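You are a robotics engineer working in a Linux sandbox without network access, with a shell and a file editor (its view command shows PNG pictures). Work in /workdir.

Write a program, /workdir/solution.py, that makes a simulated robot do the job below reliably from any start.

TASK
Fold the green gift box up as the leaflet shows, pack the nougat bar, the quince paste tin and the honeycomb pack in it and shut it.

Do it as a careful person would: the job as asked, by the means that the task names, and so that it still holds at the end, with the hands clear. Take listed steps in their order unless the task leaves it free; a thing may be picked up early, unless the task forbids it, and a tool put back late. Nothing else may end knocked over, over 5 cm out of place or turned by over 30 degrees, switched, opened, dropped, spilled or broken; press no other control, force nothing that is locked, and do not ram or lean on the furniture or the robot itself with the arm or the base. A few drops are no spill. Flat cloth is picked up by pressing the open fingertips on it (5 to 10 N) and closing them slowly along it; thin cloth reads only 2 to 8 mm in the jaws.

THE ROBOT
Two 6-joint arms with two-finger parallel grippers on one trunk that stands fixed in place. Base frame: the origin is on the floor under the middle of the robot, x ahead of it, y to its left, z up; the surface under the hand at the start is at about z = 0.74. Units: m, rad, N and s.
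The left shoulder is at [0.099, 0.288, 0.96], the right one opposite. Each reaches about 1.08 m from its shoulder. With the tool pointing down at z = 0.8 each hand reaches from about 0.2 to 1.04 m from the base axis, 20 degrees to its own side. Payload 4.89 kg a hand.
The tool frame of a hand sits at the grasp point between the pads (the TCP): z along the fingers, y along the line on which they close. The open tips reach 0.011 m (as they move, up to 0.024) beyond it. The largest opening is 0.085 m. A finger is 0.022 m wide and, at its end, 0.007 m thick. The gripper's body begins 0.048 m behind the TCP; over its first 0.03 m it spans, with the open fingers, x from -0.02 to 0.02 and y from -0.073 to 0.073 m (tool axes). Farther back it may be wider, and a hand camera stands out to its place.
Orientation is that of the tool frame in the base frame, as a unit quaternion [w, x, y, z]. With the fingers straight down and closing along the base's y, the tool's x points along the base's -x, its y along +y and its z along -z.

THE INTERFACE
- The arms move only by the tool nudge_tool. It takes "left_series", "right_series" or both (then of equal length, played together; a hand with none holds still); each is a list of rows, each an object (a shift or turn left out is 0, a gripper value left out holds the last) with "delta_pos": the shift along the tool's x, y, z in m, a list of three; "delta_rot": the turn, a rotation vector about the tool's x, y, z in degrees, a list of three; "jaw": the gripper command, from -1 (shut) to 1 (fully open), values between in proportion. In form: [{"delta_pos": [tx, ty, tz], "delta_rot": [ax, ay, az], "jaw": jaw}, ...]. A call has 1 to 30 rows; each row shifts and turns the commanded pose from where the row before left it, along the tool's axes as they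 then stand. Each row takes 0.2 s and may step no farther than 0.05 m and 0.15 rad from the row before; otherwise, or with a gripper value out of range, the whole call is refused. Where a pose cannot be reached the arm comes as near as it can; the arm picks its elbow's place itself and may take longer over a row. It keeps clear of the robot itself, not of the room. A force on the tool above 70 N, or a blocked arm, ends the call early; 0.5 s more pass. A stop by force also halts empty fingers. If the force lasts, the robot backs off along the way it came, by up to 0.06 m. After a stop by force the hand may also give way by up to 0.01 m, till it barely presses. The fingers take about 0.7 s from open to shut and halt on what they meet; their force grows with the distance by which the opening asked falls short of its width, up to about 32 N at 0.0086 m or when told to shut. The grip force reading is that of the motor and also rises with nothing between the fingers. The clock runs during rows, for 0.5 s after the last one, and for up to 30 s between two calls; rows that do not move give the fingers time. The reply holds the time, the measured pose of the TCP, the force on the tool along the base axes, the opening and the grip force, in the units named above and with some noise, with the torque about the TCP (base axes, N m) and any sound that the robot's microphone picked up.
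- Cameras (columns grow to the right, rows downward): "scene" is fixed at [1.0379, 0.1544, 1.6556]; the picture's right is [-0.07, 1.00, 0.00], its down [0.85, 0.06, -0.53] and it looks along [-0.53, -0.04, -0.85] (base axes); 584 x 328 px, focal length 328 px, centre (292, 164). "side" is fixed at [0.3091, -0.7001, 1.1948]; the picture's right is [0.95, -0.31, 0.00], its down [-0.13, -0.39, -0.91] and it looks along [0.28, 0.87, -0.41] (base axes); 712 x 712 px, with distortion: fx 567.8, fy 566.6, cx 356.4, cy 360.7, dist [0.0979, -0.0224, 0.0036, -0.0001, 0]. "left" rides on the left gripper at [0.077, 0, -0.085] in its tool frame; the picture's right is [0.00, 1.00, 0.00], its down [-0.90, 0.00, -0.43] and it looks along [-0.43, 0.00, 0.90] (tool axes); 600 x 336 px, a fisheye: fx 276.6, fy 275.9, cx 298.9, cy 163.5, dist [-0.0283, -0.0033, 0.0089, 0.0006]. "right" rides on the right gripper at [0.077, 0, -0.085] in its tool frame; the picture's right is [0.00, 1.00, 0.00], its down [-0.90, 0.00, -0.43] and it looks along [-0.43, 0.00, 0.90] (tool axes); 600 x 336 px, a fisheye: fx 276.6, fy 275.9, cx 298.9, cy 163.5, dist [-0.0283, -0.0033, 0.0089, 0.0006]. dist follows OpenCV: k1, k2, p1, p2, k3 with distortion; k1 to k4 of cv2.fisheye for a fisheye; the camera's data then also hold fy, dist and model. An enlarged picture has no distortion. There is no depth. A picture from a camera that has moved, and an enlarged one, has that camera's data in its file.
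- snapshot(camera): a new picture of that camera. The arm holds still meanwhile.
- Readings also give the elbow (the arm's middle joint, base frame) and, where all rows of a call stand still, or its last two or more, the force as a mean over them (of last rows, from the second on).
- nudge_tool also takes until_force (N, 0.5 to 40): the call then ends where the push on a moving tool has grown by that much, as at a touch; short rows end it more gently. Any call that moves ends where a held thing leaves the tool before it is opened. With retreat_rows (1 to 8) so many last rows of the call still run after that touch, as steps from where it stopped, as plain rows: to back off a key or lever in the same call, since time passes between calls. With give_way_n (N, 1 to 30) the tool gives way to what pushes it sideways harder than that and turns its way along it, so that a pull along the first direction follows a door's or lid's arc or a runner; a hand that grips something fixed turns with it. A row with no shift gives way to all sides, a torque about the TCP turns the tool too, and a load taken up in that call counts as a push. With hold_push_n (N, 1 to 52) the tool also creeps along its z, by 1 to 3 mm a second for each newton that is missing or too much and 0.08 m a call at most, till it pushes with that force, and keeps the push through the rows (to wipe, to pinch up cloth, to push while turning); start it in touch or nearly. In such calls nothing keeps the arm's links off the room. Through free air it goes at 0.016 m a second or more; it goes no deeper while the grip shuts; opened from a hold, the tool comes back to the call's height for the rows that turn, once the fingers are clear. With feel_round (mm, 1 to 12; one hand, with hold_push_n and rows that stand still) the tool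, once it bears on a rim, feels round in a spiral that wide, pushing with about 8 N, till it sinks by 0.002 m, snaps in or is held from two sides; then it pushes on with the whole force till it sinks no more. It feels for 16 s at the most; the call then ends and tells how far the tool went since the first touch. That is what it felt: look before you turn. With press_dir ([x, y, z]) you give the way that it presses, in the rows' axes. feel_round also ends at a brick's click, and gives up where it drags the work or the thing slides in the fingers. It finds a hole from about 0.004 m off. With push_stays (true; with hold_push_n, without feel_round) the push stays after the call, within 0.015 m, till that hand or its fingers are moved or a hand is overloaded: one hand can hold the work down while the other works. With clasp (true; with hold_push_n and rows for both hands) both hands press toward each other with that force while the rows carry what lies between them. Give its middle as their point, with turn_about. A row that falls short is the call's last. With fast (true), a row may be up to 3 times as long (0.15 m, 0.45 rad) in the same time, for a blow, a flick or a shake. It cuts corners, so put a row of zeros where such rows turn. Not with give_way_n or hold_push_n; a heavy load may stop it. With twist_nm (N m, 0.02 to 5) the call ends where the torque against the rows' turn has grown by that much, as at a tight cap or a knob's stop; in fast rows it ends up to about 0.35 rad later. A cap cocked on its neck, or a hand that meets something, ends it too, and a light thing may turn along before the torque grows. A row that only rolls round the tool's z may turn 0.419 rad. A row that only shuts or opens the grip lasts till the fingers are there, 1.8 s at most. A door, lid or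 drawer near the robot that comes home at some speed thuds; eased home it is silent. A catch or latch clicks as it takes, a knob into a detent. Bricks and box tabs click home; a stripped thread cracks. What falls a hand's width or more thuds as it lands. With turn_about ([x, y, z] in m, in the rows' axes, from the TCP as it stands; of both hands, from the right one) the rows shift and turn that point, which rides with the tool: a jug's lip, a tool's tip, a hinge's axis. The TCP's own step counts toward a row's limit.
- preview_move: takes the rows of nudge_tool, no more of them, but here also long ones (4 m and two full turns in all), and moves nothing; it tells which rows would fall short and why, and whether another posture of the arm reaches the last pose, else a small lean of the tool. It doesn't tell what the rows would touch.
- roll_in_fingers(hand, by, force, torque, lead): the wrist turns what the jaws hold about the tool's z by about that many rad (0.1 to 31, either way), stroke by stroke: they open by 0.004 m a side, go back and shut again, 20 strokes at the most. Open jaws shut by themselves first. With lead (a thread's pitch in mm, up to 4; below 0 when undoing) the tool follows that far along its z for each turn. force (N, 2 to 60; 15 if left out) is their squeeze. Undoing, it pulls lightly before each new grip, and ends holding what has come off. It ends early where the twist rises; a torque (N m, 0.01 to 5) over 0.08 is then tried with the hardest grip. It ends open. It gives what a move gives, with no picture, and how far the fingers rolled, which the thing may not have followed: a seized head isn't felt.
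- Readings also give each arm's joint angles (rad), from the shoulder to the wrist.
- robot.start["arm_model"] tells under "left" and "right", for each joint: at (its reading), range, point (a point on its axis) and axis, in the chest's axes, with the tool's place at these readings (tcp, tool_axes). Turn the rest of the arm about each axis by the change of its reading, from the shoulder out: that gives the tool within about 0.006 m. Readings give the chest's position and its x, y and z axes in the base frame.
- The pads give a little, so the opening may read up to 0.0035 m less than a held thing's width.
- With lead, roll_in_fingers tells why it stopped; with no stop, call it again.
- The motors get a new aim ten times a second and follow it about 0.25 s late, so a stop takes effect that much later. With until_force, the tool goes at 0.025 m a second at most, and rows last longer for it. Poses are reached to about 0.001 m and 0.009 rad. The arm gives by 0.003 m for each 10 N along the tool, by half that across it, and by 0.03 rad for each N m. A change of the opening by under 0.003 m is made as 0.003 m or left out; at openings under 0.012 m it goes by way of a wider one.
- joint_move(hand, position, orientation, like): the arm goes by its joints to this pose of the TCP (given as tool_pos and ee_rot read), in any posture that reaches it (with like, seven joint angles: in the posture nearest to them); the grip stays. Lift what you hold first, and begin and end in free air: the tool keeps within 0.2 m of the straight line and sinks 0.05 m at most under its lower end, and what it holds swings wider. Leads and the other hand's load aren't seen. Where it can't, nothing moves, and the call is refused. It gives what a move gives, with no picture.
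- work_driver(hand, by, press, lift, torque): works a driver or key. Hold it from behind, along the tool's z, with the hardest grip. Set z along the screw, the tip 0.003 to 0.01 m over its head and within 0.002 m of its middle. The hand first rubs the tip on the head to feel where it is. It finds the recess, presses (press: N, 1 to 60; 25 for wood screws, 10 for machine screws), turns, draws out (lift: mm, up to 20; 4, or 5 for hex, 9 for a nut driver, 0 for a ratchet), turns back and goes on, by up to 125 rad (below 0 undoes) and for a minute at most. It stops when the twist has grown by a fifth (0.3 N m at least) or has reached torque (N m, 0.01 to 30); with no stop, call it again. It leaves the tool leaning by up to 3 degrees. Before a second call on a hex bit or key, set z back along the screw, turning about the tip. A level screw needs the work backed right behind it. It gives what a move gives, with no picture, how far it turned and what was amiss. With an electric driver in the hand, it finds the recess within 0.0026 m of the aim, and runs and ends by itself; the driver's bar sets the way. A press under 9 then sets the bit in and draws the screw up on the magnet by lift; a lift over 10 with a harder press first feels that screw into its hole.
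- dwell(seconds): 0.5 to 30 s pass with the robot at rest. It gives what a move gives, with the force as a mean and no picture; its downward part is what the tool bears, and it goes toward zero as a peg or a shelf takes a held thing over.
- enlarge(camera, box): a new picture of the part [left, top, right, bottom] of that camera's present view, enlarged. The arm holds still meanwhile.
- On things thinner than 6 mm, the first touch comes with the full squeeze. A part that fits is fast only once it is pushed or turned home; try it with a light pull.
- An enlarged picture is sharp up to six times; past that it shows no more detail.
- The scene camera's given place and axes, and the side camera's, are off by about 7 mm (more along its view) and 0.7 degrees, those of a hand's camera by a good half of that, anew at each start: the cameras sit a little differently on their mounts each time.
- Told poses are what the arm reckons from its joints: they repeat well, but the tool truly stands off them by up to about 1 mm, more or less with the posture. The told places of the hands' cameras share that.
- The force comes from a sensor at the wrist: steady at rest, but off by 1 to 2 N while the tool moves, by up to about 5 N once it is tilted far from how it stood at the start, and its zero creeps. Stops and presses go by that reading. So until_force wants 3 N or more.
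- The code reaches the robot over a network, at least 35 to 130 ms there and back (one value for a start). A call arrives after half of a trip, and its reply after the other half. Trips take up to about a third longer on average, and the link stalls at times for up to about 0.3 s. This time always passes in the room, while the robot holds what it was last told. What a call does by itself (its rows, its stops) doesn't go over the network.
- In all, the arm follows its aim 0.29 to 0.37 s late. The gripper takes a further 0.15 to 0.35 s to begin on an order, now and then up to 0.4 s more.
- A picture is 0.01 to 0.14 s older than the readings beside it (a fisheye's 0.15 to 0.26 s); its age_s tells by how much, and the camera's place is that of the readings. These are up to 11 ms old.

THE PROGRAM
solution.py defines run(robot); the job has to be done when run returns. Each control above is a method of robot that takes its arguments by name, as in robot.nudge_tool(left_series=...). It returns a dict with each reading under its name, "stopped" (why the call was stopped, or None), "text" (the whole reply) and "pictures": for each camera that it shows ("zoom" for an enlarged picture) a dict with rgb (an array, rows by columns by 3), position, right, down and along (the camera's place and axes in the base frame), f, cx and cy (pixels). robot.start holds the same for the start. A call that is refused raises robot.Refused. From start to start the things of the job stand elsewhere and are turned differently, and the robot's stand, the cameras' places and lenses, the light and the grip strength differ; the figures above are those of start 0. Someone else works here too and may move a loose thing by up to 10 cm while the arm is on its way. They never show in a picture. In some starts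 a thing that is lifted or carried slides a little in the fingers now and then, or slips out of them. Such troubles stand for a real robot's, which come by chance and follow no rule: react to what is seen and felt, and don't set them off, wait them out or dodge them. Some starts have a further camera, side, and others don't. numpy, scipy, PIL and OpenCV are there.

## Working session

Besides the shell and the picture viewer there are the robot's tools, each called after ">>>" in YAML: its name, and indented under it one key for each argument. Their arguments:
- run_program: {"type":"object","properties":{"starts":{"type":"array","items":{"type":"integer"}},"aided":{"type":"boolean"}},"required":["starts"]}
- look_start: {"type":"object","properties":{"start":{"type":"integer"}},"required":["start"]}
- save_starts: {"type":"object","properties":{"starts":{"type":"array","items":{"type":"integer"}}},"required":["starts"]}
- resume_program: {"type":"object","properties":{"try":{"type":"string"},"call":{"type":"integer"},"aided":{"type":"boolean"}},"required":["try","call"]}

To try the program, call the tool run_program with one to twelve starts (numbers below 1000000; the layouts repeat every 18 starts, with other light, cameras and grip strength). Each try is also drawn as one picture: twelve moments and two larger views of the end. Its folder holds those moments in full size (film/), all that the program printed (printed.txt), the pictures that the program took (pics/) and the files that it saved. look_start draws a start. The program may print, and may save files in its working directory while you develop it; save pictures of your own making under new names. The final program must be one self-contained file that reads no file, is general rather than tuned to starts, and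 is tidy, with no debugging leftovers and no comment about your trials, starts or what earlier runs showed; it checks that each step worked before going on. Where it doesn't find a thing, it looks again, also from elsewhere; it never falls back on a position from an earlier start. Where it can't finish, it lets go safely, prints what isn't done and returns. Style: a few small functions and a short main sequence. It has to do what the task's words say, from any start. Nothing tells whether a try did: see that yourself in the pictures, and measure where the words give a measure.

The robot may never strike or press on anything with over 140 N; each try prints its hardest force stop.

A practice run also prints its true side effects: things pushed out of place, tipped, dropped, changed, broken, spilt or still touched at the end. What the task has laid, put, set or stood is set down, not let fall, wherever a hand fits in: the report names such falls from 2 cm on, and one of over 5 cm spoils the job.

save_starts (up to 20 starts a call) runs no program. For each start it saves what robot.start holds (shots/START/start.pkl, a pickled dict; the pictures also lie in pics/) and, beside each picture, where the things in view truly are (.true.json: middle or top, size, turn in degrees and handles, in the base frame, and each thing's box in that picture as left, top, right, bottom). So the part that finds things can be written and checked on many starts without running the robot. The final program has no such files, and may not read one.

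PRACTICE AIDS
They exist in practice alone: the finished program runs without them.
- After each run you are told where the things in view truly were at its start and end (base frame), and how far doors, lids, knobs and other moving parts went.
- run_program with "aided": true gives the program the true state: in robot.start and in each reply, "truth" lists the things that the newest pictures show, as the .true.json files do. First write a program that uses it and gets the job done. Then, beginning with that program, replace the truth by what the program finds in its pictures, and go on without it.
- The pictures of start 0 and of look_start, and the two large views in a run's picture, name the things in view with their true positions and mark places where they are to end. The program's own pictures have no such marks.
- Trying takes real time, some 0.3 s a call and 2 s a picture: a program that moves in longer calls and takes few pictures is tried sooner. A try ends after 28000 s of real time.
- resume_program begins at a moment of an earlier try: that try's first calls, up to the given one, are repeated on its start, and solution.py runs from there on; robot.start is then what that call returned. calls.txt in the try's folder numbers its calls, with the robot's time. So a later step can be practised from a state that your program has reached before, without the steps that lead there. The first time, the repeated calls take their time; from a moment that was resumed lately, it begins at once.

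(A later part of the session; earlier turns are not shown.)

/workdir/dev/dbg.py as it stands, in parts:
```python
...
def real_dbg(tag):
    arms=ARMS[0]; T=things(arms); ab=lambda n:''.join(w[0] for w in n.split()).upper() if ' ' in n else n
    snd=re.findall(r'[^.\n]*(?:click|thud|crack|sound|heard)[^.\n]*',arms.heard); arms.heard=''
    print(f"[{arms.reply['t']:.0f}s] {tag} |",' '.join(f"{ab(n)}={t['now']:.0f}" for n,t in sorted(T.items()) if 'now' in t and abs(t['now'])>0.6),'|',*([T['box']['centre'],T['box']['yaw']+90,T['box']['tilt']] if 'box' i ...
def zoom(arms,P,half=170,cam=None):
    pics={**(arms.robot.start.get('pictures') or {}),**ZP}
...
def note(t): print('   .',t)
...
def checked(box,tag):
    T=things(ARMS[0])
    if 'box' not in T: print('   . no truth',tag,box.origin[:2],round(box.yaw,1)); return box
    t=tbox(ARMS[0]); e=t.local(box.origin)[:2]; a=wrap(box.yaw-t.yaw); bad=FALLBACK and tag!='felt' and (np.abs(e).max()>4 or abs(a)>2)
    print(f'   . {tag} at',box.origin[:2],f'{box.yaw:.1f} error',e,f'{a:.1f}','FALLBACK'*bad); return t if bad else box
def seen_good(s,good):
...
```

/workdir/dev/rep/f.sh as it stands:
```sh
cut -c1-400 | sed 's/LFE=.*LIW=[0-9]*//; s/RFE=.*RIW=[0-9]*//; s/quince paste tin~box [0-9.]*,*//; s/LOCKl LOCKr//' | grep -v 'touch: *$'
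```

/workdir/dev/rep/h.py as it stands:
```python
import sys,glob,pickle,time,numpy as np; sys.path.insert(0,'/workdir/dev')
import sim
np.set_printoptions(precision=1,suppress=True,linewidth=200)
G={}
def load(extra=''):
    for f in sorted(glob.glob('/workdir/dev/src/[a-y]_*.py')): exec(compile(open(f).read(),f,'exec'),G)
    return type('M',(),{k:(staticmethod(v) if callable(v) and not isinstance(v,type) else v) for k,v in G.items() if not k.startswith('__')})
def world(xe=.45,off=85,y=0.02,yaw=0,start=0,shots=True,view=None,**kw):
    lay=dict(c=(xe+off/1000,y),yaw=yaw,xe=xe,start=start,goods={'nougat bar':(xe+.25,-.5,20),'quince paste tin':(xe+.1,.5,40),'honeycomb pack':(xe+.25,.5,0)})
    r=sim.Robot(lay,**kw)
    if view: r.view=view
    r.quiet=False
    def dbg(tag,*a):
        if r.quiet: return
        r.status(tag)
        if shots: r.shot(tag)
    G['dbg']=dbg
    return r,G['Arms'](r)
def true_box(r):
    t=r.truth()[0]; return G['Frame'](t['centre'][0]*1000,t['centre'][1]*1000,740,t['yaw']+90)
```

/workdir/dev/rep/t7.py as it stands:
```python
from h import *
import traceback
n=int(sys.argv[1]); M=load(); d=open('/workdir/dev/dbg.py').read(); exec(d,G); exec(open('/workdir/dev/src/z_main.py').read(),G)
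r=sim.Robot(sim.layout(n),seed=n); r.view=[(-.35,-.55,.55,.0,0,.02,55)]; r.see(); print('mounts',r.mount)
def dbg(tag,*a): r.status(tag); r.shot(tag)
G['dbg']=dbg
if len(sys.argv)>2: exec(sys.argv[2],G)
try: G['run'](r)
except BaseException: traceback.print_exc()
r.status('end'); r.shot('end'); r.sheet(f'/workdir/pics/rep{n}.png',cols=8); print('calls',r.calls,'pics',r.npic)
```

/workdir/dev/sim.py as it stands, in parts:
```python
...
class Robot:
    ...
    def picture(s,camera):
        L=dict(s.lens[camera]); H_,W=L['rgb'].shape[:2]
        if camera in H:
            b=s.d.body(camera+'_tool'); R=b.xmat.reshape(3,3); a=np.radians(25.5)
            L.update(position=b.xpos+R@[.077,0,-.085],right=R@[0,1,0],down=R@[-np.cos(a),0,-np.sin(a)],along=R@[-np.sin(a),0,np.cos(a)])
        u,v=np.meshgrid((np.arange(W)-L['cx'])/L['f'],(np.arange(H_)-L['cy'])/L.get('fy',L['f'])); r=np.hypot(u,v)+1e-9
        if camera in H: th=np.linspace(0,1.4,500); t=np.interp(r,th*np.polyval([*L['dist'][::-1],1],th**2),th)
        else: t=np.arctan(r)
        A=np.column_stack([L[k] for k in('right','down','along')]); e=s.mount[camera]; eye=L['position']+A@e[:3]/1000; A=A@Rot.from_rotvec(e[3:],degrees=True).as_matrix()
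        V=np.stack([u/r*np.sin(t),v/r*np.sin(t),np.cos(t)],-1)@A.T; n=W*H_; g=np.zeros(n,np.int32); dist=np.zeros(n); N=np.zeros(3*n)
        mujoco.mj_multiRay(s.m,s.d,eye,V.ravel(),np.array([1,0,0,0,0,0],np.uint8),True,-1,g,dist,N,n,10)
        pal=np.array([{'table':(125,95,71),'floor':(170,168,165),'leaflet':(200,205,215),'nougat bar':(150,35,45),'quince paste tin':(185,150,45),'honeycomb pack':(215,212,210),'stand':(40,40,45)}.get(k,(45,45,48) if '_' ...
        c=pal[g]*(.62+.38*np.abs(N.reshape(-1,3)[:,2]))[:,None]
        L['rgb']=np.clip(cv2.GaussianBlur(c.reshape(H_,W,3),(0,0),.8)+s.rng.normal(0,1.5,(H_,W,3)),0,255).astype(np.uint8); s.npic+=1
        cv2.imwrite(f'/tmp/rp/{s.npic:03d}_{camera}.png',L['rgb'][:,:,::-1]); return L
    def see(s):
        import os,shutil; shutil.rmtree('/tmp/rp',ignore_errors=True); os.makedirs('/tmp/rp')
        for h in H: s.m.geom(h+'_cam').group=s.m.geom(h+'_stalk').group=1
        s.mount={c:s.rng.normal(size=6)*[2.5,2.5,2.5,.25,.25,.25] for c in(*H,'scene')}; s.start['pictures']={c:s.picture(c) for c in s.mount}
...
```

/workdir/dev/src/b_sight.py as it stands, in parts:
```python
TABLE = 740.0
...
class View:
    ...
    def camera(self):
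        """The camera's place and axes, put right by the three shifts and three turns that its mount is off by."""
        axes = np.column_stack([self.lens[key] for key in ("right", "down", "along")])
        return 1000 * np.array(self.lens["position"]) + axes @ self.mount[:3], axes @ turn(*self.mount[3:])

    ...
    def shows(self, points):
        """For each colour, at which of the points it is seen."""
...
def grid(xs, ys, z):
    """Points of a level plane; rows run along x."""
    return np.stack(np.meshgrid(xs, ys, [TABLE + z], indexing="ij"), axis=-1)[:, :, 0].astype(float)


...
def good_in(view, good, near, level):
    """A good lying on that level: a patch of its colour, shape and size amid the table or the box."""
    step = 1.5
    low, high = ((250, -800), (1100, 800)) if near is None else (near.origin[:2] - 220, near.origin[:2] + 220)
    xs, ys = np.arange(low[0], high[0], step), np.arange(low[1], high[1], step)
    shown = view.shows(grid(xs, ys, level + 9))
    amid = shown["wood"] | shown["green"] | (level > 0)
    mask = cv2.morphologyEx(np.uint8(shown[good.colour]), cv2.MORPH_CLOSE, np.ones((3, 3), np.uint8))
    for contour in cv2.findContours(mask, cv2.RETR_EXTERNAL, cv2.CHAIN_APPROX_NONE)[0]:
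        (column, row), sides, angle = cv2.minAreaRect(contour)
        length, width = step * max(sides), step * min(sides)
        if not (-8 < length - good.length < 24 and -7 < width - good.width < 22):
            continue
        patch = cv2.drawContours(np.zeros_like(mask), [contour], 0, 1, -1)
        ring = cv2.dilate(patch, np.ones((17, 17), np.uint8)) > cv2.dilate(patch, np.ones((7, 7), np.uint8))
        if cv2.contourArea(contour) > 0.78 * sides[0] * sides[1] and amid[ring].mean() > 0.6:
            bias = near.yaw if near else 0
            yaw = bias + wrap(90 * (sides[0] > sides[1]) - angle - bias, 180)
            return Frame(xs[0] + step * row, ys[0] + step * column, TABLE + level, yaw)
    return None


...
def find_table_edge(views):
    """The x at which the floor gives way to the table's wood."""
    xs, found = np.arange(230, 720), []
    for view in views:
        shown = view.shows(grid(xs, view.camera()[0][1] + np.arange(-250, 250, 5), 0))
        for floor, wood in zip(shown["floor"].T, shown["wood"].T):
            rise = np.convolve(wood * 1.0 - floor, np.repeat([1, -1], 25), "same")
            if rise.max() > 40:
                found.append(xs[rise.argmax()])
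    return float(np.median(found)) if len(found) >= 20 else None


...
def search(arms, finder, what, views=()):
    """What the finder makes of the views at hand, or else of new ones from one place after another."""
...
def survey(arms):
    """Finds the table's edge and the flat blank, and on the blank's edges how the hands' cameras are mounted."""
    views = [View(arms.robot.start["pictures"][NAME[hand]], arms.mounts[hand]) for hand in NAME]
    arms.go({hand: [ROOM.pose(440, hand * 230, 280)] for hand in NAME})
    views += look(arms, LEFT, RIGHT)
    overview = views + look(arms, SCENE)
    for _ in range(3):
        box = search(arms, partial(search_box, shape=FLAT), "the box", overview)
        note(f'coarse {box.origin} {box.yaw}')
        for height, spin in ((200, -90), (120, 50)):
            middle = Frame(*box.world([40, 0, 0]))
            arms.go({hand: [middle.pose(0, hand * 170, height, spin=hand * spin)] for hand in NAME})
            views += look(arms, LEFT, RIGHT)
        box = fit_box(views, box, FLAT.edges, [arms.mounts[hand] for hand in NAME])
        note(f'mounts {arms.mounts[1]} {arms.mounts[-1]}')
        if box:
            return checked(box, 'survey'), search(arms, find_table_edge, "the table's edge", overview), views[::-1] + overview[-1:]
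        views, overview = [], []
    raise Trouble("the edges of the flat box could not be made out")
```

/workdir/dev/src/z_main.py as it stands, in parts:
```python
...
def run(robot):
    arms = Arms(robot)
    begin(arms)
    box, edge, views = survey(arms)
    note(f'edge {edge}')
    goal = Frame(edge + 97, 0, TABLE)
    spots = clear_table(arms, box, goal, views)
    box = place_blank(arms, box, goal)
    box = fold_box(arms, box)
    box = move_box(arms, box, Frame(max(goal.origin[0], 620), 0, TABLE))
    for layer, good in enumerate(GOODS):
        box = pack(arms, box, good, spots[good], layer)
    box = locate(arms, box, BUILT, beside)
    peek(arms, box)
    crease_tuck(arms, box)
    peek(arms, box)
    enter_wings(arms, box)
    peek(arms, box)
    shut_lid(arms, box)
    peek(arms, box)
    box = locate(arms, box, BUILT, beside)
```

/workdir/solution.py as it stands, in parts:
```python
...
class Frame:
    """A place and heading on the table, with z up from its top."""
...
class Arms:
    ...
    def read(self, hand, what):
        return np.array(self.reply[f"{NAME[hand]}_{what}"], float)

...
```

```bash
cd /workdir/dev; sed -i "s/'FALLBACK'\*bad/'FALLBACK'*int(bad)/" dbg.py; cd rep; time python3 t7.py 2 2>&1 | sh f.sh | cut -c1-230
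```

```text
mounts {'left': array([-0.8,  1.9,  0.7, -0.1,  0.2, -0.1]), 'right': array([-0.8, -2. ,  1.1, -0. ,  0.1, -0.2]), 'scene': array([ 0.3, -2.2,  2.1,  0. ,  0.1,  0.1])}
[0s] start |  | box [0.668, -0.049, 0.7415] -117.0 0.0
   . coarse [668. -48. 740.] -117
   . fit 1361/1465 [842. 519.]
   . mounts [-1.4  1.9  0.8 -0.2  0.3 -0.1] [-0.9 -2.1  1.1 -0.1  0.2 -0.2]
   . survey at [667.9 -49. ] -117.0 error [ 0.  -0.1] 0.0 
   . edge 408.0
   . goods [ 571.  -428.8] -22 [475.8 272.4] 16 [674.8 414.8] -33
   . good nougat bar error [-5.1 -0.1] 0.1
[16s] taken 52.2 0.0 |  | box [0.668, -0.049, 0.7415] -117.0 0.0
     touch: R_pad~NB 25.9
[17s] carried 52.2 True |  | box [0.668, -0.049, 0.7415] -117.0 0.0
     touch: R_pad~NB 26.1
[19s] set down |  | box [0.668, -0.049, 0.7415] -117.0 0.0
     touch: R_pad~NB 26.2
   . good honeycomb pack error [ 4.8 -1.2] -0.0
[28s] taken 55.2 0.0 |  | box [0.668, -0.049, 0.7415] -117.0 0.0
     touch: R_pad~NB 25.4, L_pad~HP 25.8
[30s] carried 55.2 True |  | box [0.668, -0.049, 0.7415] -117.0 0.0
     touch: L_pad~HP 25.7
[32s] set down |  | box [0.668, -0.049, 0.7415] -117.0 0.0
     touch: L_pad~HP 25.8
   . good quince paste tin error [ 3.5 -0.5] 0.1
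[40s] taken 55.2 0.0 |  | box [0.668, -0.049, 0.7415] -117.0 0.0
     touch: L_pad~HP 24.9, L_pad~QPT 25.9
[42s] carried 55.2 True |  | box [0.668, -0.049, 0.7415] -117.0 0.0
     touch: L_pad~QPT 28.3
[44s] set down |  | box [0.668, -0.049, 0.7415] -117.0 0.0
     touch: L_pad~QPT 25.9
   . fit 244/264 [157.3  86.7]
   . locate at [668.1 -49.3] -117.1 error [0.2 0.2] -0.1 
[52s] caged |  | box [0.668, -0.049, 0.7415] -117.0 0.0
     touch: L_pad~QPT 25.2
[55s] slid | ROW=-1 | box [0.5045, 0.0002, 0.7415] -85.4 0.0
     touch: R_pad~LBE 0.7, L_pad~ROW 1.0, L_pad~RFE 0.8, R_pad~LOW 0.6
   . fit 150/153 [98. 52.]
   . locate at [504.5   0.2] -85.3 error [-0. -0.] 0.1 
[64s] caged |  | box [0.5045, 0.0002, 0.7415] -85.4 0.0
[68s] slid |  | box [0.5054, 0.0001, 0.7415] 0.0 0.0
     touch: R_pad~RBE 3.3, L_pad~LFE 2.5
   . fit 210/219 [102.5 107.5]
   . locate at [505.1  -0.2] 0.2 error [-0.3 -0.3] 0.2 
[78s] lifted | FW=3 BW=67 | box [0.5468, -0.0003, 0.8032] 0.2 67.1
     touch: L_pad~BW 28.5, R_bracket~FW 4.1
[83s] held | BW=25 | box [0.505, -0.0005, 0.7415] 0.2 0.0
     touch: R_bracket~FW 1.0, L_pad~BW 28.1, L_pad~box 35.9
     near: L_cam~box 1, L_cam~FW 2
[92s] over | FW=147 BW=25 lid=-1 LFE=-14 RFE=-14 | box [0.5075, -0.001, 0.7414] 1.0 0.0
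     touch: L_pad~box 36.3, R_bracket~FW 14.3, R_pad~FW 39.4
[93s] released | FW=87 BW=24 lid=-1 | box [0.5074, -0.0012, 0.7415] 1.0 0.0
     touch: L_pad~box 35.9, R_pad~FW 32.9
   . fit 44/45 [33.9 10.1]
   . inspect at [507.3  -1.6] 0.9 error [-0.  -0.4] -0.1 
[102s] under | FW=84 BW=24 lid=-1 LWT=1 | box [0.5067, -0.0037, 0.7415] 1.3 0.0
     touch: L_pad~box 35.0, L_pad~LOW 28.0
[106s] on wall | FW=83 BW=130 lid=1 LWT=1 | box [0.5058, -0.0038, 0.7415] 1.1 0.0
     touch: L_pad~LOW 28.9, R_knuckle~TF 0.6, R_coupler~TF 0.7, R_bracket~TF 1.6, R_pad~TF 1.8, R_pad~lid 5.3, R_pad~BW 3.9
     near: R_link~TF 4
[112s] over | FW=82 BW=146 lid=1 LBE=-14 LWT=1 RBE=-14 | box [0.4998, -0.0042, 0.7415] -0.7 0.0
     touch: R_pad~BW 35.6, L_pad~LOW 27.2
[117s] released | FW=81 BW=85 LWT=1 | box [0.4991, -0.0034, 0.7415] -1.3 0.0
     touch: R_pad~BW 28.3, L_pad~LOW 28.6, R_pad~lid 3.5, R_pad~TF 0.9, R_knuckle~TF 0.1
     near: R_link~TF 1
   . fit 36/38 [25.9 10.1]
   . inspect at [500.4  -3.3] -0.9 error [1.3 0.1] 0.4 
[131s] ear | FW=82 BW=82 LFE=151 | box [0.499, -0.0035, 0.7415] -1.3 0.0
     touch: R_pad~box 26.2, L_knuckle~LFE 2.4, L_pad~LFE 2.3
     near: L_link~LFE 2
[133s] released | FW=82 BW=82 LFE=88 | box [0.4991, -0.0035, 0.7415] -1.3 0.0
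     touch: R_pad~box 25.1, L_pad~LFE 1.1
[141s] ear | FW=81 BW=79 LFE=87 LBE=151 | box [0.4992, -0.0036, 0.7415] -1.3 0.0
     touch: R_pad~box 25.1, L_pad~LBE 2.3
     near: L_link~LBE 2, L_knuckle~LBE 1, L_back~LLW 2
[144s] released | FW=81 BW=79 LFE=87 LBE=88 | box [0.4992, -0.0035, 0.7415] -1.4 0.0
     touch: R_pad~box 25.1, L_pad~LBE 1.5
     near: L_back~LLW 2
   . fit 37/38 [26.9 10.1]
   . inspect at [499.5  -3.4] -1.2 error [0.4 0.1] 0.2 
   . fit 35/38 [24.9 10.1]
   . inspect at [499.3  -4. ] -1.5 error [ 0.2 -0.4] -0.1 
[160s] ear | FW=82 BW=78 LFE=85 LBE=86 RFE=152 | box [0.4989, -0.0044, 0.7415] -1.4 0.0
     touch: R_pad~box 25.1, L_pad~box 27.6, R_knuckle~RFE 0.7, R_pad~RFE 2.3
     near: R_link~RFE 2
[162s] released | FW=81 BW=78 LFE=85 LBE=86 RFE=89 | box [0.4989, -0.0045, 0.7415] -1.4 0.0
     touch: L_pad~box 25.3, R_pad~RFE 0.9
[170s] ear | FW=81 BW=79 LFE=84 LBE=85 RFE=88 RBE=151 | box [0.4991, -0.0049, 0.7415] -1.4 0.0
     touch: L_pad~box 27.3, R_pad~RBE 2.7
     near: R_link~RBE 2, R_knuckle~RBE -0, R_link~RFE 8, R_back~RLW 1
[173s] released | FW=81 BW=79 LFE=84 LBE=85 RFE=87 RBE=88 | box [0.4991, -0.0052, 0.7415] -1.3 0.0
     touch: L_pad~box 25.8, R_pad~RBE 1.4
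     near: R_back~RLW 1
[179s] righted | FW=81 BW=85 LFE=84 LBE=84 RFE=87 RBE=87 | box [0.499, -0.0057, 0.7415] -1.4 0.0
     touch: L_pad~box 25.8, R_pad~TF 1.6
     near: R_link~TF 3, R_knuckle~TF 2, L_back~lid 5
   . fit 35/37 [24.9 10.1]
   . inspect at [498.2  -6.4] -1.2 error [-0.8 -0.5] 0.2 
[186s] bite 2.0 7.8 | FW=80 BW=84 LFE=83 LBE=84 RFE=86 RBE=86 | box [0.499, -0.006, 0.7415] -1.3 0.0
     touch: L_pad~box 25.7, R_pad~RIW 8.5
[190s] lifted | FW=80 BW=83 LFE=83 LBE=84  | box [0.4989, -0.0038, 0.7415] -1.3 0.0
     touch: L_pad~box 25.1, R_pad~RIW 15.3
   . felt at [498.2  -4.9] -1.2 error [-0.6 -1.1] 0.1 
[198s] pass 1 | FW=80 BW=82 LFE=83 LBE=83  | box [0.4989, -0.0041, 0.7414] -1.3 0.0
     touch: L_pad~box 25.3, R_bracket~RIW 2.8, R_pad~RIW 3.9
[203s] upright | FW=80 BW=81 LFE=83 LBE=83  | box [0.4988, -0.0043, 0.7415] -1.3 0.0
     touch: L_pad~box 25.4, R_pad~RIW 3.8
[208s] pinched 8.8 | FW=82 BW=82 LFE=83 LBE=83  | box [0.499, -0.0052, 0.7415] -1.3 0.0
     touch: L_pad~box 26.3, R_pad~RIW 33.7, R_pad~ROW 31.2
     near: R_link~RWT 2, R_link~RIW 2, R_link~ROW 2, R_link~RFE 5, R_knuckle~ROW 7, R_knuckle~RWT 5, R_knuckle~RIW 4
[212s] foot | FW=83 BW=82 LFE=82 LBE=83  | box [0.4987, -0.0055, 0.7414] -1.3 0.0
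     touch: R_pad~ROW 33.1, R_pad~RIW 34.0, L_pad~box 23.7, L_pad~RIW 6.6
     near: R_link~RFE 5, R_link~ROW 2, R_link~RWT 2, R_link~RIW 2, R_knuckle~RWT 6, R_knuckle~RIW 5, R_knuckle~ROW 7, L_palm~right_p_coupler 11, L_palm~right_p_knuckle 10, L_cam~right_p_coupler 15, L_link~right_p_bracket 14, L_lin
[216s] top 38 z 71.1 | FW=88 BW=88 lid=-1 LFE=82 LBE=82  | box [0.499, -0.0061, 0.7414] -1.2 0.1 LOCKr
     touch: L_pad~box 33.7, R_pad~ROW 33.4, R_pad~RIW 31.3, L_pad~RIW 6.2, R_pad~RWT 34.5
     near: L_palm~right_p_coupler 10, L_palm~right_p_knuckle 8, L_cam~FW 7, L_link~right_p_bracket 15, L_link~right_p_pad 16, R_link~RFE 6, R_link~ROW 3, R_link~RWT 2, R_link~RIW 2, R_knuckle~RWT 6, R_knuckle~RIW 5, R_knuckle~ROW 
[217s] off | FW=88 BW=88 LFE=82 LBE=82  | box [0.4991, -0.0058, 0.7415] -1.2 0.0 LOCKr
     touch: L_pad~box 5.9
     near: L_back~BW 8, L_back~lid 7, L_knuckle~right_p_pad 15
   . fit 37/37 [26.9 10.1]
   . inspect at [499.   -5.8] -1.2 error [-0.  0.] 0.0 
[227s] bite 2.0 7.2 | FW=88 BW=88 LFE=82 LBE=82  | box [0.4989, -0.0063, 0.7414] -1.2 0.0 LOCKr
     touch: R_pad~box 26.2, L_pad~LIW 8.9
[231s] lifted | FW=88 BW=88   | box [0.4988, -0.0086, 0.7414] -1.2 0.0 LOCKr
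     touch: R_pad~box 27.7, L_pad~LIW 24.3
   . felt at [499.   -7.4] -1.2 error [0.1 1.2] 0.0 
[238s] pass 1 | FW=88 BW=88   | box [0.4989, -0.0087, 0.7414] -1.2 0.0 LOCKr
     touch: R_pad~box 25.1, L_bracket~LIW 2.8, L_pad~LIW 4.0
[244s] upright | FW=88 BW=88   | box [0.4988, -0.0087, 0.7414] -1.2 0.0 LOCKr
     touch: R_pad~box 25.2, L_pad~LIW 3.8
[249s] pinched 8.9 | FW=88 BW=88   | box [0.4989, -0.0082, 0.7414] -1.2 0.0 LOCKr
     touch: R_pad~box 25.9, L_pad~LIW 33.3, L_pad~LOW 28.8
     near: L_link~LWT 3, L_link~LIW 2, L_link~LOW 2, L_link~FW 3, L_link~LFE 5, L_knuckle~LOW 6, L_knuckle~LIW 4, L_knuckle~LWT 5
[253s] foot | FW=88 BW=88   | box [0.4996, -0.0074, 0.7414] -0.9 0.0 LOCKr
     touch: L_pad~LOW 34.4, L_pad~LIW 36.6, R_pad~box 23.1, R_pad~LIW 7.1
     near: L_link~FW 3, L_link~LFE 5, L_link~LWT 2, L_link~LIW 2, L_knuckle~LOW 6, L_knuckle~LWT 5, L_link~LOW 2, L_knuckle~LIW 4, R_back~lid 7, L_coupler~right_palm 11, L_coupler~right_cam 14, L_knuckle~right_palm 11, R_back~BW 8
[256s] top 38 z 71.1 | FW=88 BW=88   | box [0.4995, -0.0059, 0.7414] -1.2 0.1 
     touch: R_pad~box 41.9, L_pad~LOW 32.9, L_pad~LIW 32.1, R_pad~LIW 7.1, L_pad~LWT 30.1
     near: L_link~FW 3, L_link~LFE 5, L_link~LOW 2, L_link~LWT 2, L_link~LIW 2, L_knuckle~LOW 7, L_knuckle~LWT 6, L_coupler~right_palm 10, L_coupler~right_cam 16, L_knuckle~LIW 5, L_knuckle~right_palm 8, R_back~BW 7, R_back~lid 7,
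[258s] off | FW=88 BW=88   | box [0.4996, -0.0064, 0.7415] -1.2 0.0 
     touch: R_pad~box 6.1
     near: R_back~BW 7, R_back~lid 7
   . fit 188/188 [112.  76.]
   . locate at [499.8  -6.5] -1.2 error [ 0.2 -0. ] -0.0 
[262s] wall pinched 10.2 | FW=88 BW=88   | box [0.4995, -0.0068, 0.7415] -1.3 0.0 
     touch: L_pad~LOW 13.4, L_pad~LIW 13.3
   . fit 187/188 [112.  75.]
   . locate at [619.8  -0.6] -0.1 error [ 0.2 -0.2] -0.0 
   . good nougat bar error [-4.9  0.3] 0.0
[273s] taken 52.2 0.0 | FW=88 BW=88   | box [0.6196, -0.0004, 0.7415] -0.1 0.0 
     touch: L_pad~LOW 13.7, L_pad~LIW 13.8, R_pad~NB 25.9
[275s] carried 52.2 True | FW=88 BW=88   | box [0.6196, -0.0004, 0.7415] -0.1 0.0 
     touch: R_pad~NB 27.1
   . fit 94/94 [56. 38.]
   . locate at [619.9  -1.2] -0.2 error [ 0.3 -0.8] -0.1 
[280s] carried 52.2 True | FW=88 BW=88   | box [0.6196, -0.0004, 0.7415] -0.1 0.0 
     touch: R_pad~NB 26.9
[282s] set down | FW=88 BW=88   | box [0.6196, -0.0004, 0.7415] -0.1 0.0 
     touch: R_pad~NB 26.6, nougat bar~box 5.5
     near: R_coupler~lid 3, R_driver~lid 6, R_coupler~FW 8, R_knuckle~FW 7
   . packed (array([-1.8,  8.7,  3. ]), np.float64(90.0))
   . good quince paste tin error [ 3.3 -0.2] 0.0
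[294s] taken 55.2 0.0 | FW=88 BW=88   | box [0.6196, -0.0004, 0.7415] -0.1 0.0 
     touch: nougat bar~box 1.5, R_pad~NB 25.7, L_pad~QPT 25.6
     near: R_coupler~FW 3, R_knuckle~FW 3, R_coupler~lid 3, R_driver~lid 6, R_coupler~TF 6
[296s] carried 55.2 True | FW=88 BW=88   | box [0.6196, -0.0004, 0.7415] -0.1 0.0 
     touch: nougat bar~box 1.5, L_pad~QPT 26.2
   . fit 94/94 [56. 38.]
   . locate at [619.7   0.1] -0.1 error [0.1 0.5] -0.0 
[300s] carried 55.2 True | FW=88 BW=88   | box [0.6196, -0.0004, 0.7415] -0.1 0.0 
     touch: nougat bar~box 1.5, L_pad~QPT 26.5
[302s] set down | FW=88 BW=88   | box [0.6196, -0.0004, 0.7415] -0.1 0.0 
     touch: nougat bar~box 5.6, L_pad~QPT 26.0
     near: L_coupler~lid 5, L_driver~lid 7
   . packed (array([-1. , -0.3, 21. ]), np.float64(-90.0))
   . good honeycomb pack error [ 3.8 -0.2] 0.0
[314s] taken 55.2 0.0 | FW=88 BW=88   | box [0.6196, -0.0004, 0.7415] -0.1 0.0 
     touch: nougat bar~box 2.7, L_pad~QPT 25.4, L_pad~HP 25.8
     near: L_driver~lid 7, L_coupler~lid 4, L_knuckle~lid 7, L_coupler~FW 8, L_coupler~TF 6
[316s] carried 55.2 True | FW=88 BW=88   | box [0.6196, -0.0004, 0.7415] -0.1 0.0 
     touch: nougat bar~box 2.6, L_pad~HP 26.3
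   . fit 94/94 [56. 38.]
   . locate at [619.7   0.1] -0.1 error [0.1 0.5] -0.0 
[321s] carried 55.2 True | FW=88 BW=88   | box [0.6196, -0.0004, 0.7415] -0.1 0.0 
     touch: nougat bar~box 2.6, L_pad~HP 26.6
[323s] set down | FW=88 BW=88   | box [0.6196, -0.0004, 0.7415] -0.1 0.0 
     touch: nougat bar~box 8.0, L_pad~HP 25.8
     near: L_coupler~lid 5, L_driver~lid 8
   . packed (array([ 2.8, -5.5, 39. ]), np.float64(-90.0))
   . fit 188/188 [112.  76.]
   . locate at [619.8  -0.6] -0.1 error [ 0.2 -0.2] -0.0 
[335s] pinned | FW=88 BW=88   | box [0.6197, -0.0005, 0.7415] -0.2 0.0 
     touch: nougat bar~box 3.7, L_pad~HP 25.3, L_pad~LWT 17.8
     near: L_driver~lid 7, L_coupler~lid 4, L_coupler~TF 6
[338s] tuck pinched 3.2 | FW=88 BW=88   | box [0.6196, -0.0007, 0.7415] -0.2 0.0 
     touch: nougat bar~box 3.5, L_pad~LWT 16.2, R_pad~TF 56.4
[343s] tuck bent | FW=88 BW=87 lid=-5 TF=93   | box [0.6215, -0.0019, 0.7414] 0.4 0.0 
     touch: nougat bar~box 7.7, R_pad~TF 69.1, L_pad~LWT 27.6
     near: R_link~TF 8
[348s] released | FW=88 BW=88 TF=51   | box [0.6217, -0.0023, 0.7415] 0.5 0.0 
     touch: nougat bar~box 3.7, R_pad~TF 60.7, L_pad~LWT 15.9
     near: R_link~TF 6, R_knuckle~TF 7
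[352s] wings pinched 3.2 3.2 | FW=88 BW=88 TF=50   | box [0.6209, -0.0018, 0.7415] -0.1 0.0 
     touch: nougat bar~box 3.5, R_pad~RLW 54.8, L_pad~LLW 55.0
[355s] wings folded | FW=88 BW=88 TF=49  LLW=97  RLW=95 | box [0.619, 0.0007, 0.7415] -1.0 0.0 
     touch: nougat bar~box 5.8, L_pad~LLW 61.2, R_pad~RLW 61.7
     near: L_link~LLW 3, L_knuckle~LLW 6, R_link~RLW 2, R_knuckle~RLW 5
[357s] wings in | FW=88 BW=88 lid=40 TF=48  LLW=96  RLW=95 | box [0.6204, -0.0002, 0.7415] -0.9 0.0 
     touch: nougat bar~box 6.0, L_pad~LLW 59.7, R_pad~RLW 58.2
     near: L_link~LLW 3, L_knuckle~LLW 6, R_link~RLW 2, R_knuckle~RLW 5
[365s] on lid | FW=88 BW=89 lid=41 TF=48  LLW=95  RLW=87 | box [0.6219, -0.0009, 0.7415] 0.7 0.0 
     touch: nougat bar~box 6.5, L_pad~LLW 60.5, R_pad~RLW 57.3, R_pad~lid 2.2
     near: L_link~LLW 2, L_knuckle~LLW 6, R_link~RLW 2, R_knuckle~RLW 5, L_palm~TF 8
[372s] pinned | FW=88 BW=89 lid=39 TF=50  LLW=88  RLW=87 | box [0.6193, -0.0035, 0.7414] 0.8 0.0 
     touch: nougat bar~box 5.8, R_pad~lid 2.2, L_pad~LLW 58.0, R_pad~TF 0.6, L_pad~LWT 16.3
     near: L_palm~TF 8, L_link~LLW 2, L_knuckle~LLW 6, L_palm~LLW 7
[376s] tuck in | FW=88 BW=88 lid=76 TF=103  LLW=89  RLW=88 | box [0.6206, -0.0043, 0.7415] 0.6 0.0 
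     touch: nougat bar~box 4.5, R_pad~lid 8.4, R_pad~TF 7.6, L_pad~LWT 26.1
     near: L_link~LLW 8
[377s] upright | FW=88 BW=89 lid=80 TF=96  LLW=89  RLW=89 | box [0.6204, -0.0044, 0.7415] 0.5 0.0 
     touch: nougat bar~box 3.4, R_pad~lid 6.6, R_pad~TF 5.8, L_pad~LWT 14.5
[380s] pressed | FW=88 BW=89 lid=92 TF=88  LLW=89  RLW=89 | box [0.6204, -0.005, 0.7415] 0.2 0.0 
     touch: nougat bar~box 3.4, L_pad~LWT 14.3, R_pad~lid 3.6, L_pad~LOW 11.0
[384s] shut | FW=88 BW=88 lid=92 TF=87  LLW=89  RLW=89 | box [0.6204, -0.0053, 0.7415] 0.2 0.0 
     touch: nougat bar~box 3.7, L_pad~LWT 2.1
   . fit 187/188 [112.  75.]
   . locate at [620.6  -5.5] 0.2 error [ 0.2 -0.2] -0.0 
[387s] end | FW=88 BW=88 lid=92 TF=88  LLW=89  RLW=89 | box [0.6204, -0.0053, 0.7415] 0.2 0.0 
     touch: nougat bar~box 3.4
calls 259 pics 45
real	1m6.868s
user	1m7.204s
sys	0m0.167s
```

```bash
cd /workdir/dev; sed -i 's/shown = view.shows(grid(xs, ys, level + 9))/shown = view.shows(grid(xs, ys, level + 14))/' src/b_sight.py; sed -i "s#/tmp/rp/{s.npic#/tmp/rp{s.lay[\"start\"]}/{s.npic#; s#shutil.rmtree('/tmp/rp',ignore_errors=True); os.makedirs('/tmp/rp')#D=f'/tmp/rp{s.lay[\"start\"]}'; shutil.rmtree(D,ignore_errors=True); os.makedirs(D)#" sim.py; cd rep; cat > many.sh <<'E'
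printf '%s\n' "$@" | OMP_NUM_THREADS=1 xargs -P2 -I{} sh -c 'python3 t7.py {} > /tmp/o{}.txt 2>&1'
for n in "$@"; do echo "== $n"; grep -B3 -A0 WARN /tmp/o$n.txt | grep -E '^\[|WARN' | sed 's/|.*//' | cut -c1-300; grep -E -A12 'Traceback' /tmp/o$n.txt | cut -c1-200; grep -E 'FALLBACK|OFF|leaflet|\] end|edge ' /tmp/o$n.txt | sh f.sh | cut -c1-200; done
E
time sh many.sh 0 13 14 6 4 12 5 9
```

```text
== 0
[177s] upright 
     WARN {'reach right': (np.float64(0.003), [0.397, -0.236, 0.803], [-0.47, 0.41, 2.86, 3.28, 0.72, -0.3])}
   . edge 351.0
[362s] end | FW=88 BW=88 lid=92 TF=88  LLW=89  RLW=89 | box [0.6197, -0.0059, 0.7415] -0.8 0.0 
== 13
   . edge 539.0
[378s] end | FW=88 BW=88 lid=92 TF=87  LLW=89  RLW=89 | box [0.6321, -0.0082, 0.7415] -1.2 0.0 
== 14
   . edge 484.0
[353s] end | FW=88 BW=88 lid=92 TF=87  LLW=89  RLW=89 | box [0.6188, -0.0051, 0.7415] 0.0 0.0 
== 6
   . edge 530.0
[368s] end | FW=88 BW=88 lid=92 TF=87  LLW=89  RLW=89 | box [0.6241, -0.0077, 0.7415] 0.1 0.0 
== 4
   . edge 455.0
[355s] end | FW=88 BW=88 lid=92 TF=87  LLW=89  RLW=89 | box [0.6184, -0.0046, 0.7415] -0.5 0.0 
== 12
   . edge 526.0
[369s] end | FW=88 BW=88 lid=92 TF=88  LLW=89  RLW=89 | box [0.616, -0.0081, 0.7415] -1.5 0.0 
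== 5
   . edge 389.0
[377s] end | FW=88 BW=88 lid=92 TF=88  LLW=89  RLW=89 | box [0.6184, -0.0042, 0.7415] 0.1 0.0 
== 9
   . edge 399.0
[367s] end | FW=88 BW=88 lid=92 TF=87  LLW=89  RLW=89 | box [0.6194, -0.0055, 0.7415] 0.2 0.0 
real	4m30.729s
user	8m49.703s
sys	0m1.764s
```

```bash
cd /workdir/dev; python3 - <<'E'
s=open('src/b_sight.py').read()
s=s.replace('''    """The x at which the floor gives way to the table's wood."""''','''    """The x at which the floor gives way to the table's wood, as seen from over the table."""''')
s=s.replace('''        shown = view.shows(grid(xs, view.camera()[0][1] + np.arange(-250, 250, 5), 0))
''','''        x, y, _ = view.camera()[0]
        shown = view.shows(grid(xs, y + np.arange(-250, 250, 5), 0))
''').replace("if rise.max() > 40:","if rise.max() > 40 and xs[rise.argmax()] < x + 10:")
s=s.replace('''search(arms, find_table_edge, "the table's edge", overview), views[::-1] + overview[-1:]''','''search(arms, find_table_edge, "the table's edge", views), views[::-1] + overview[-1:]''')
open('src/b_sight.py','w').write(s)
s=open('src/z_main.py').read()
s=s.replace("Frame(edge + 97, 0, TABLE)","Frame(np.clip(460, edge + 97, edge + 106), 0, TABLE)")
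open('src/z_main.py','w').write(s)
s=open('dbg.py').read()
s=s.replace('''snd=re.findall(r'[^.\\n]*(?:click|thud|crack|sound|heard)[^.\\n]*',arms.heard); arms.heard=\'\'''','''new=arms.heard[len(HEARD[0]):] if arms.heard.startswith(HEARD[0]) else arms.heard; HEARD[0]=arms.heard; snd=re.findall(r'[^.\\n]*(?:click|thud|crack|sound|heard|short|left the tool)[^.\\n]*',new)''').replace("ARMS=[]\n","ARMS=[]; HEARD=['']\n")
s+='''def note(t): print('   .',t)
'''
open('dbg.py','w').write(s)
E
grep -n "HEARD" dbg.py | cut -c1-80; cat > mk.sh <<'E'
#!/bin/bash
cd /workdir/dev; { for f in src/[a-y]_*.py; do cat $f; echo; echo; done; cat dbg.py; cat ${1:-src/z_main.py}; } > ../solution.py; python3 -m py_compile ../solution.py
E
sh mk.sh; cd rep; python3 t7.py 13 "clear_table=None" 2>&1 | grep -E "edge|survey"; python3 t7.py 0 "clear_table=None" 2>&1 | grep -E "edge|survey"
```

```text
3:ARMS=[]; HEARD=['']
10:    new=arms.heard[len(HEARD[0]):] if arms.heard.startswith(HEARD[0]) else ar
   . survey at [743.  37.] -113.0 error [-0.  0.] -0.0 
   . edge 551.0
   . survey at [450.  82.] 6.0 error [-0. -0.] 0.0 
   . edge 351.0
```

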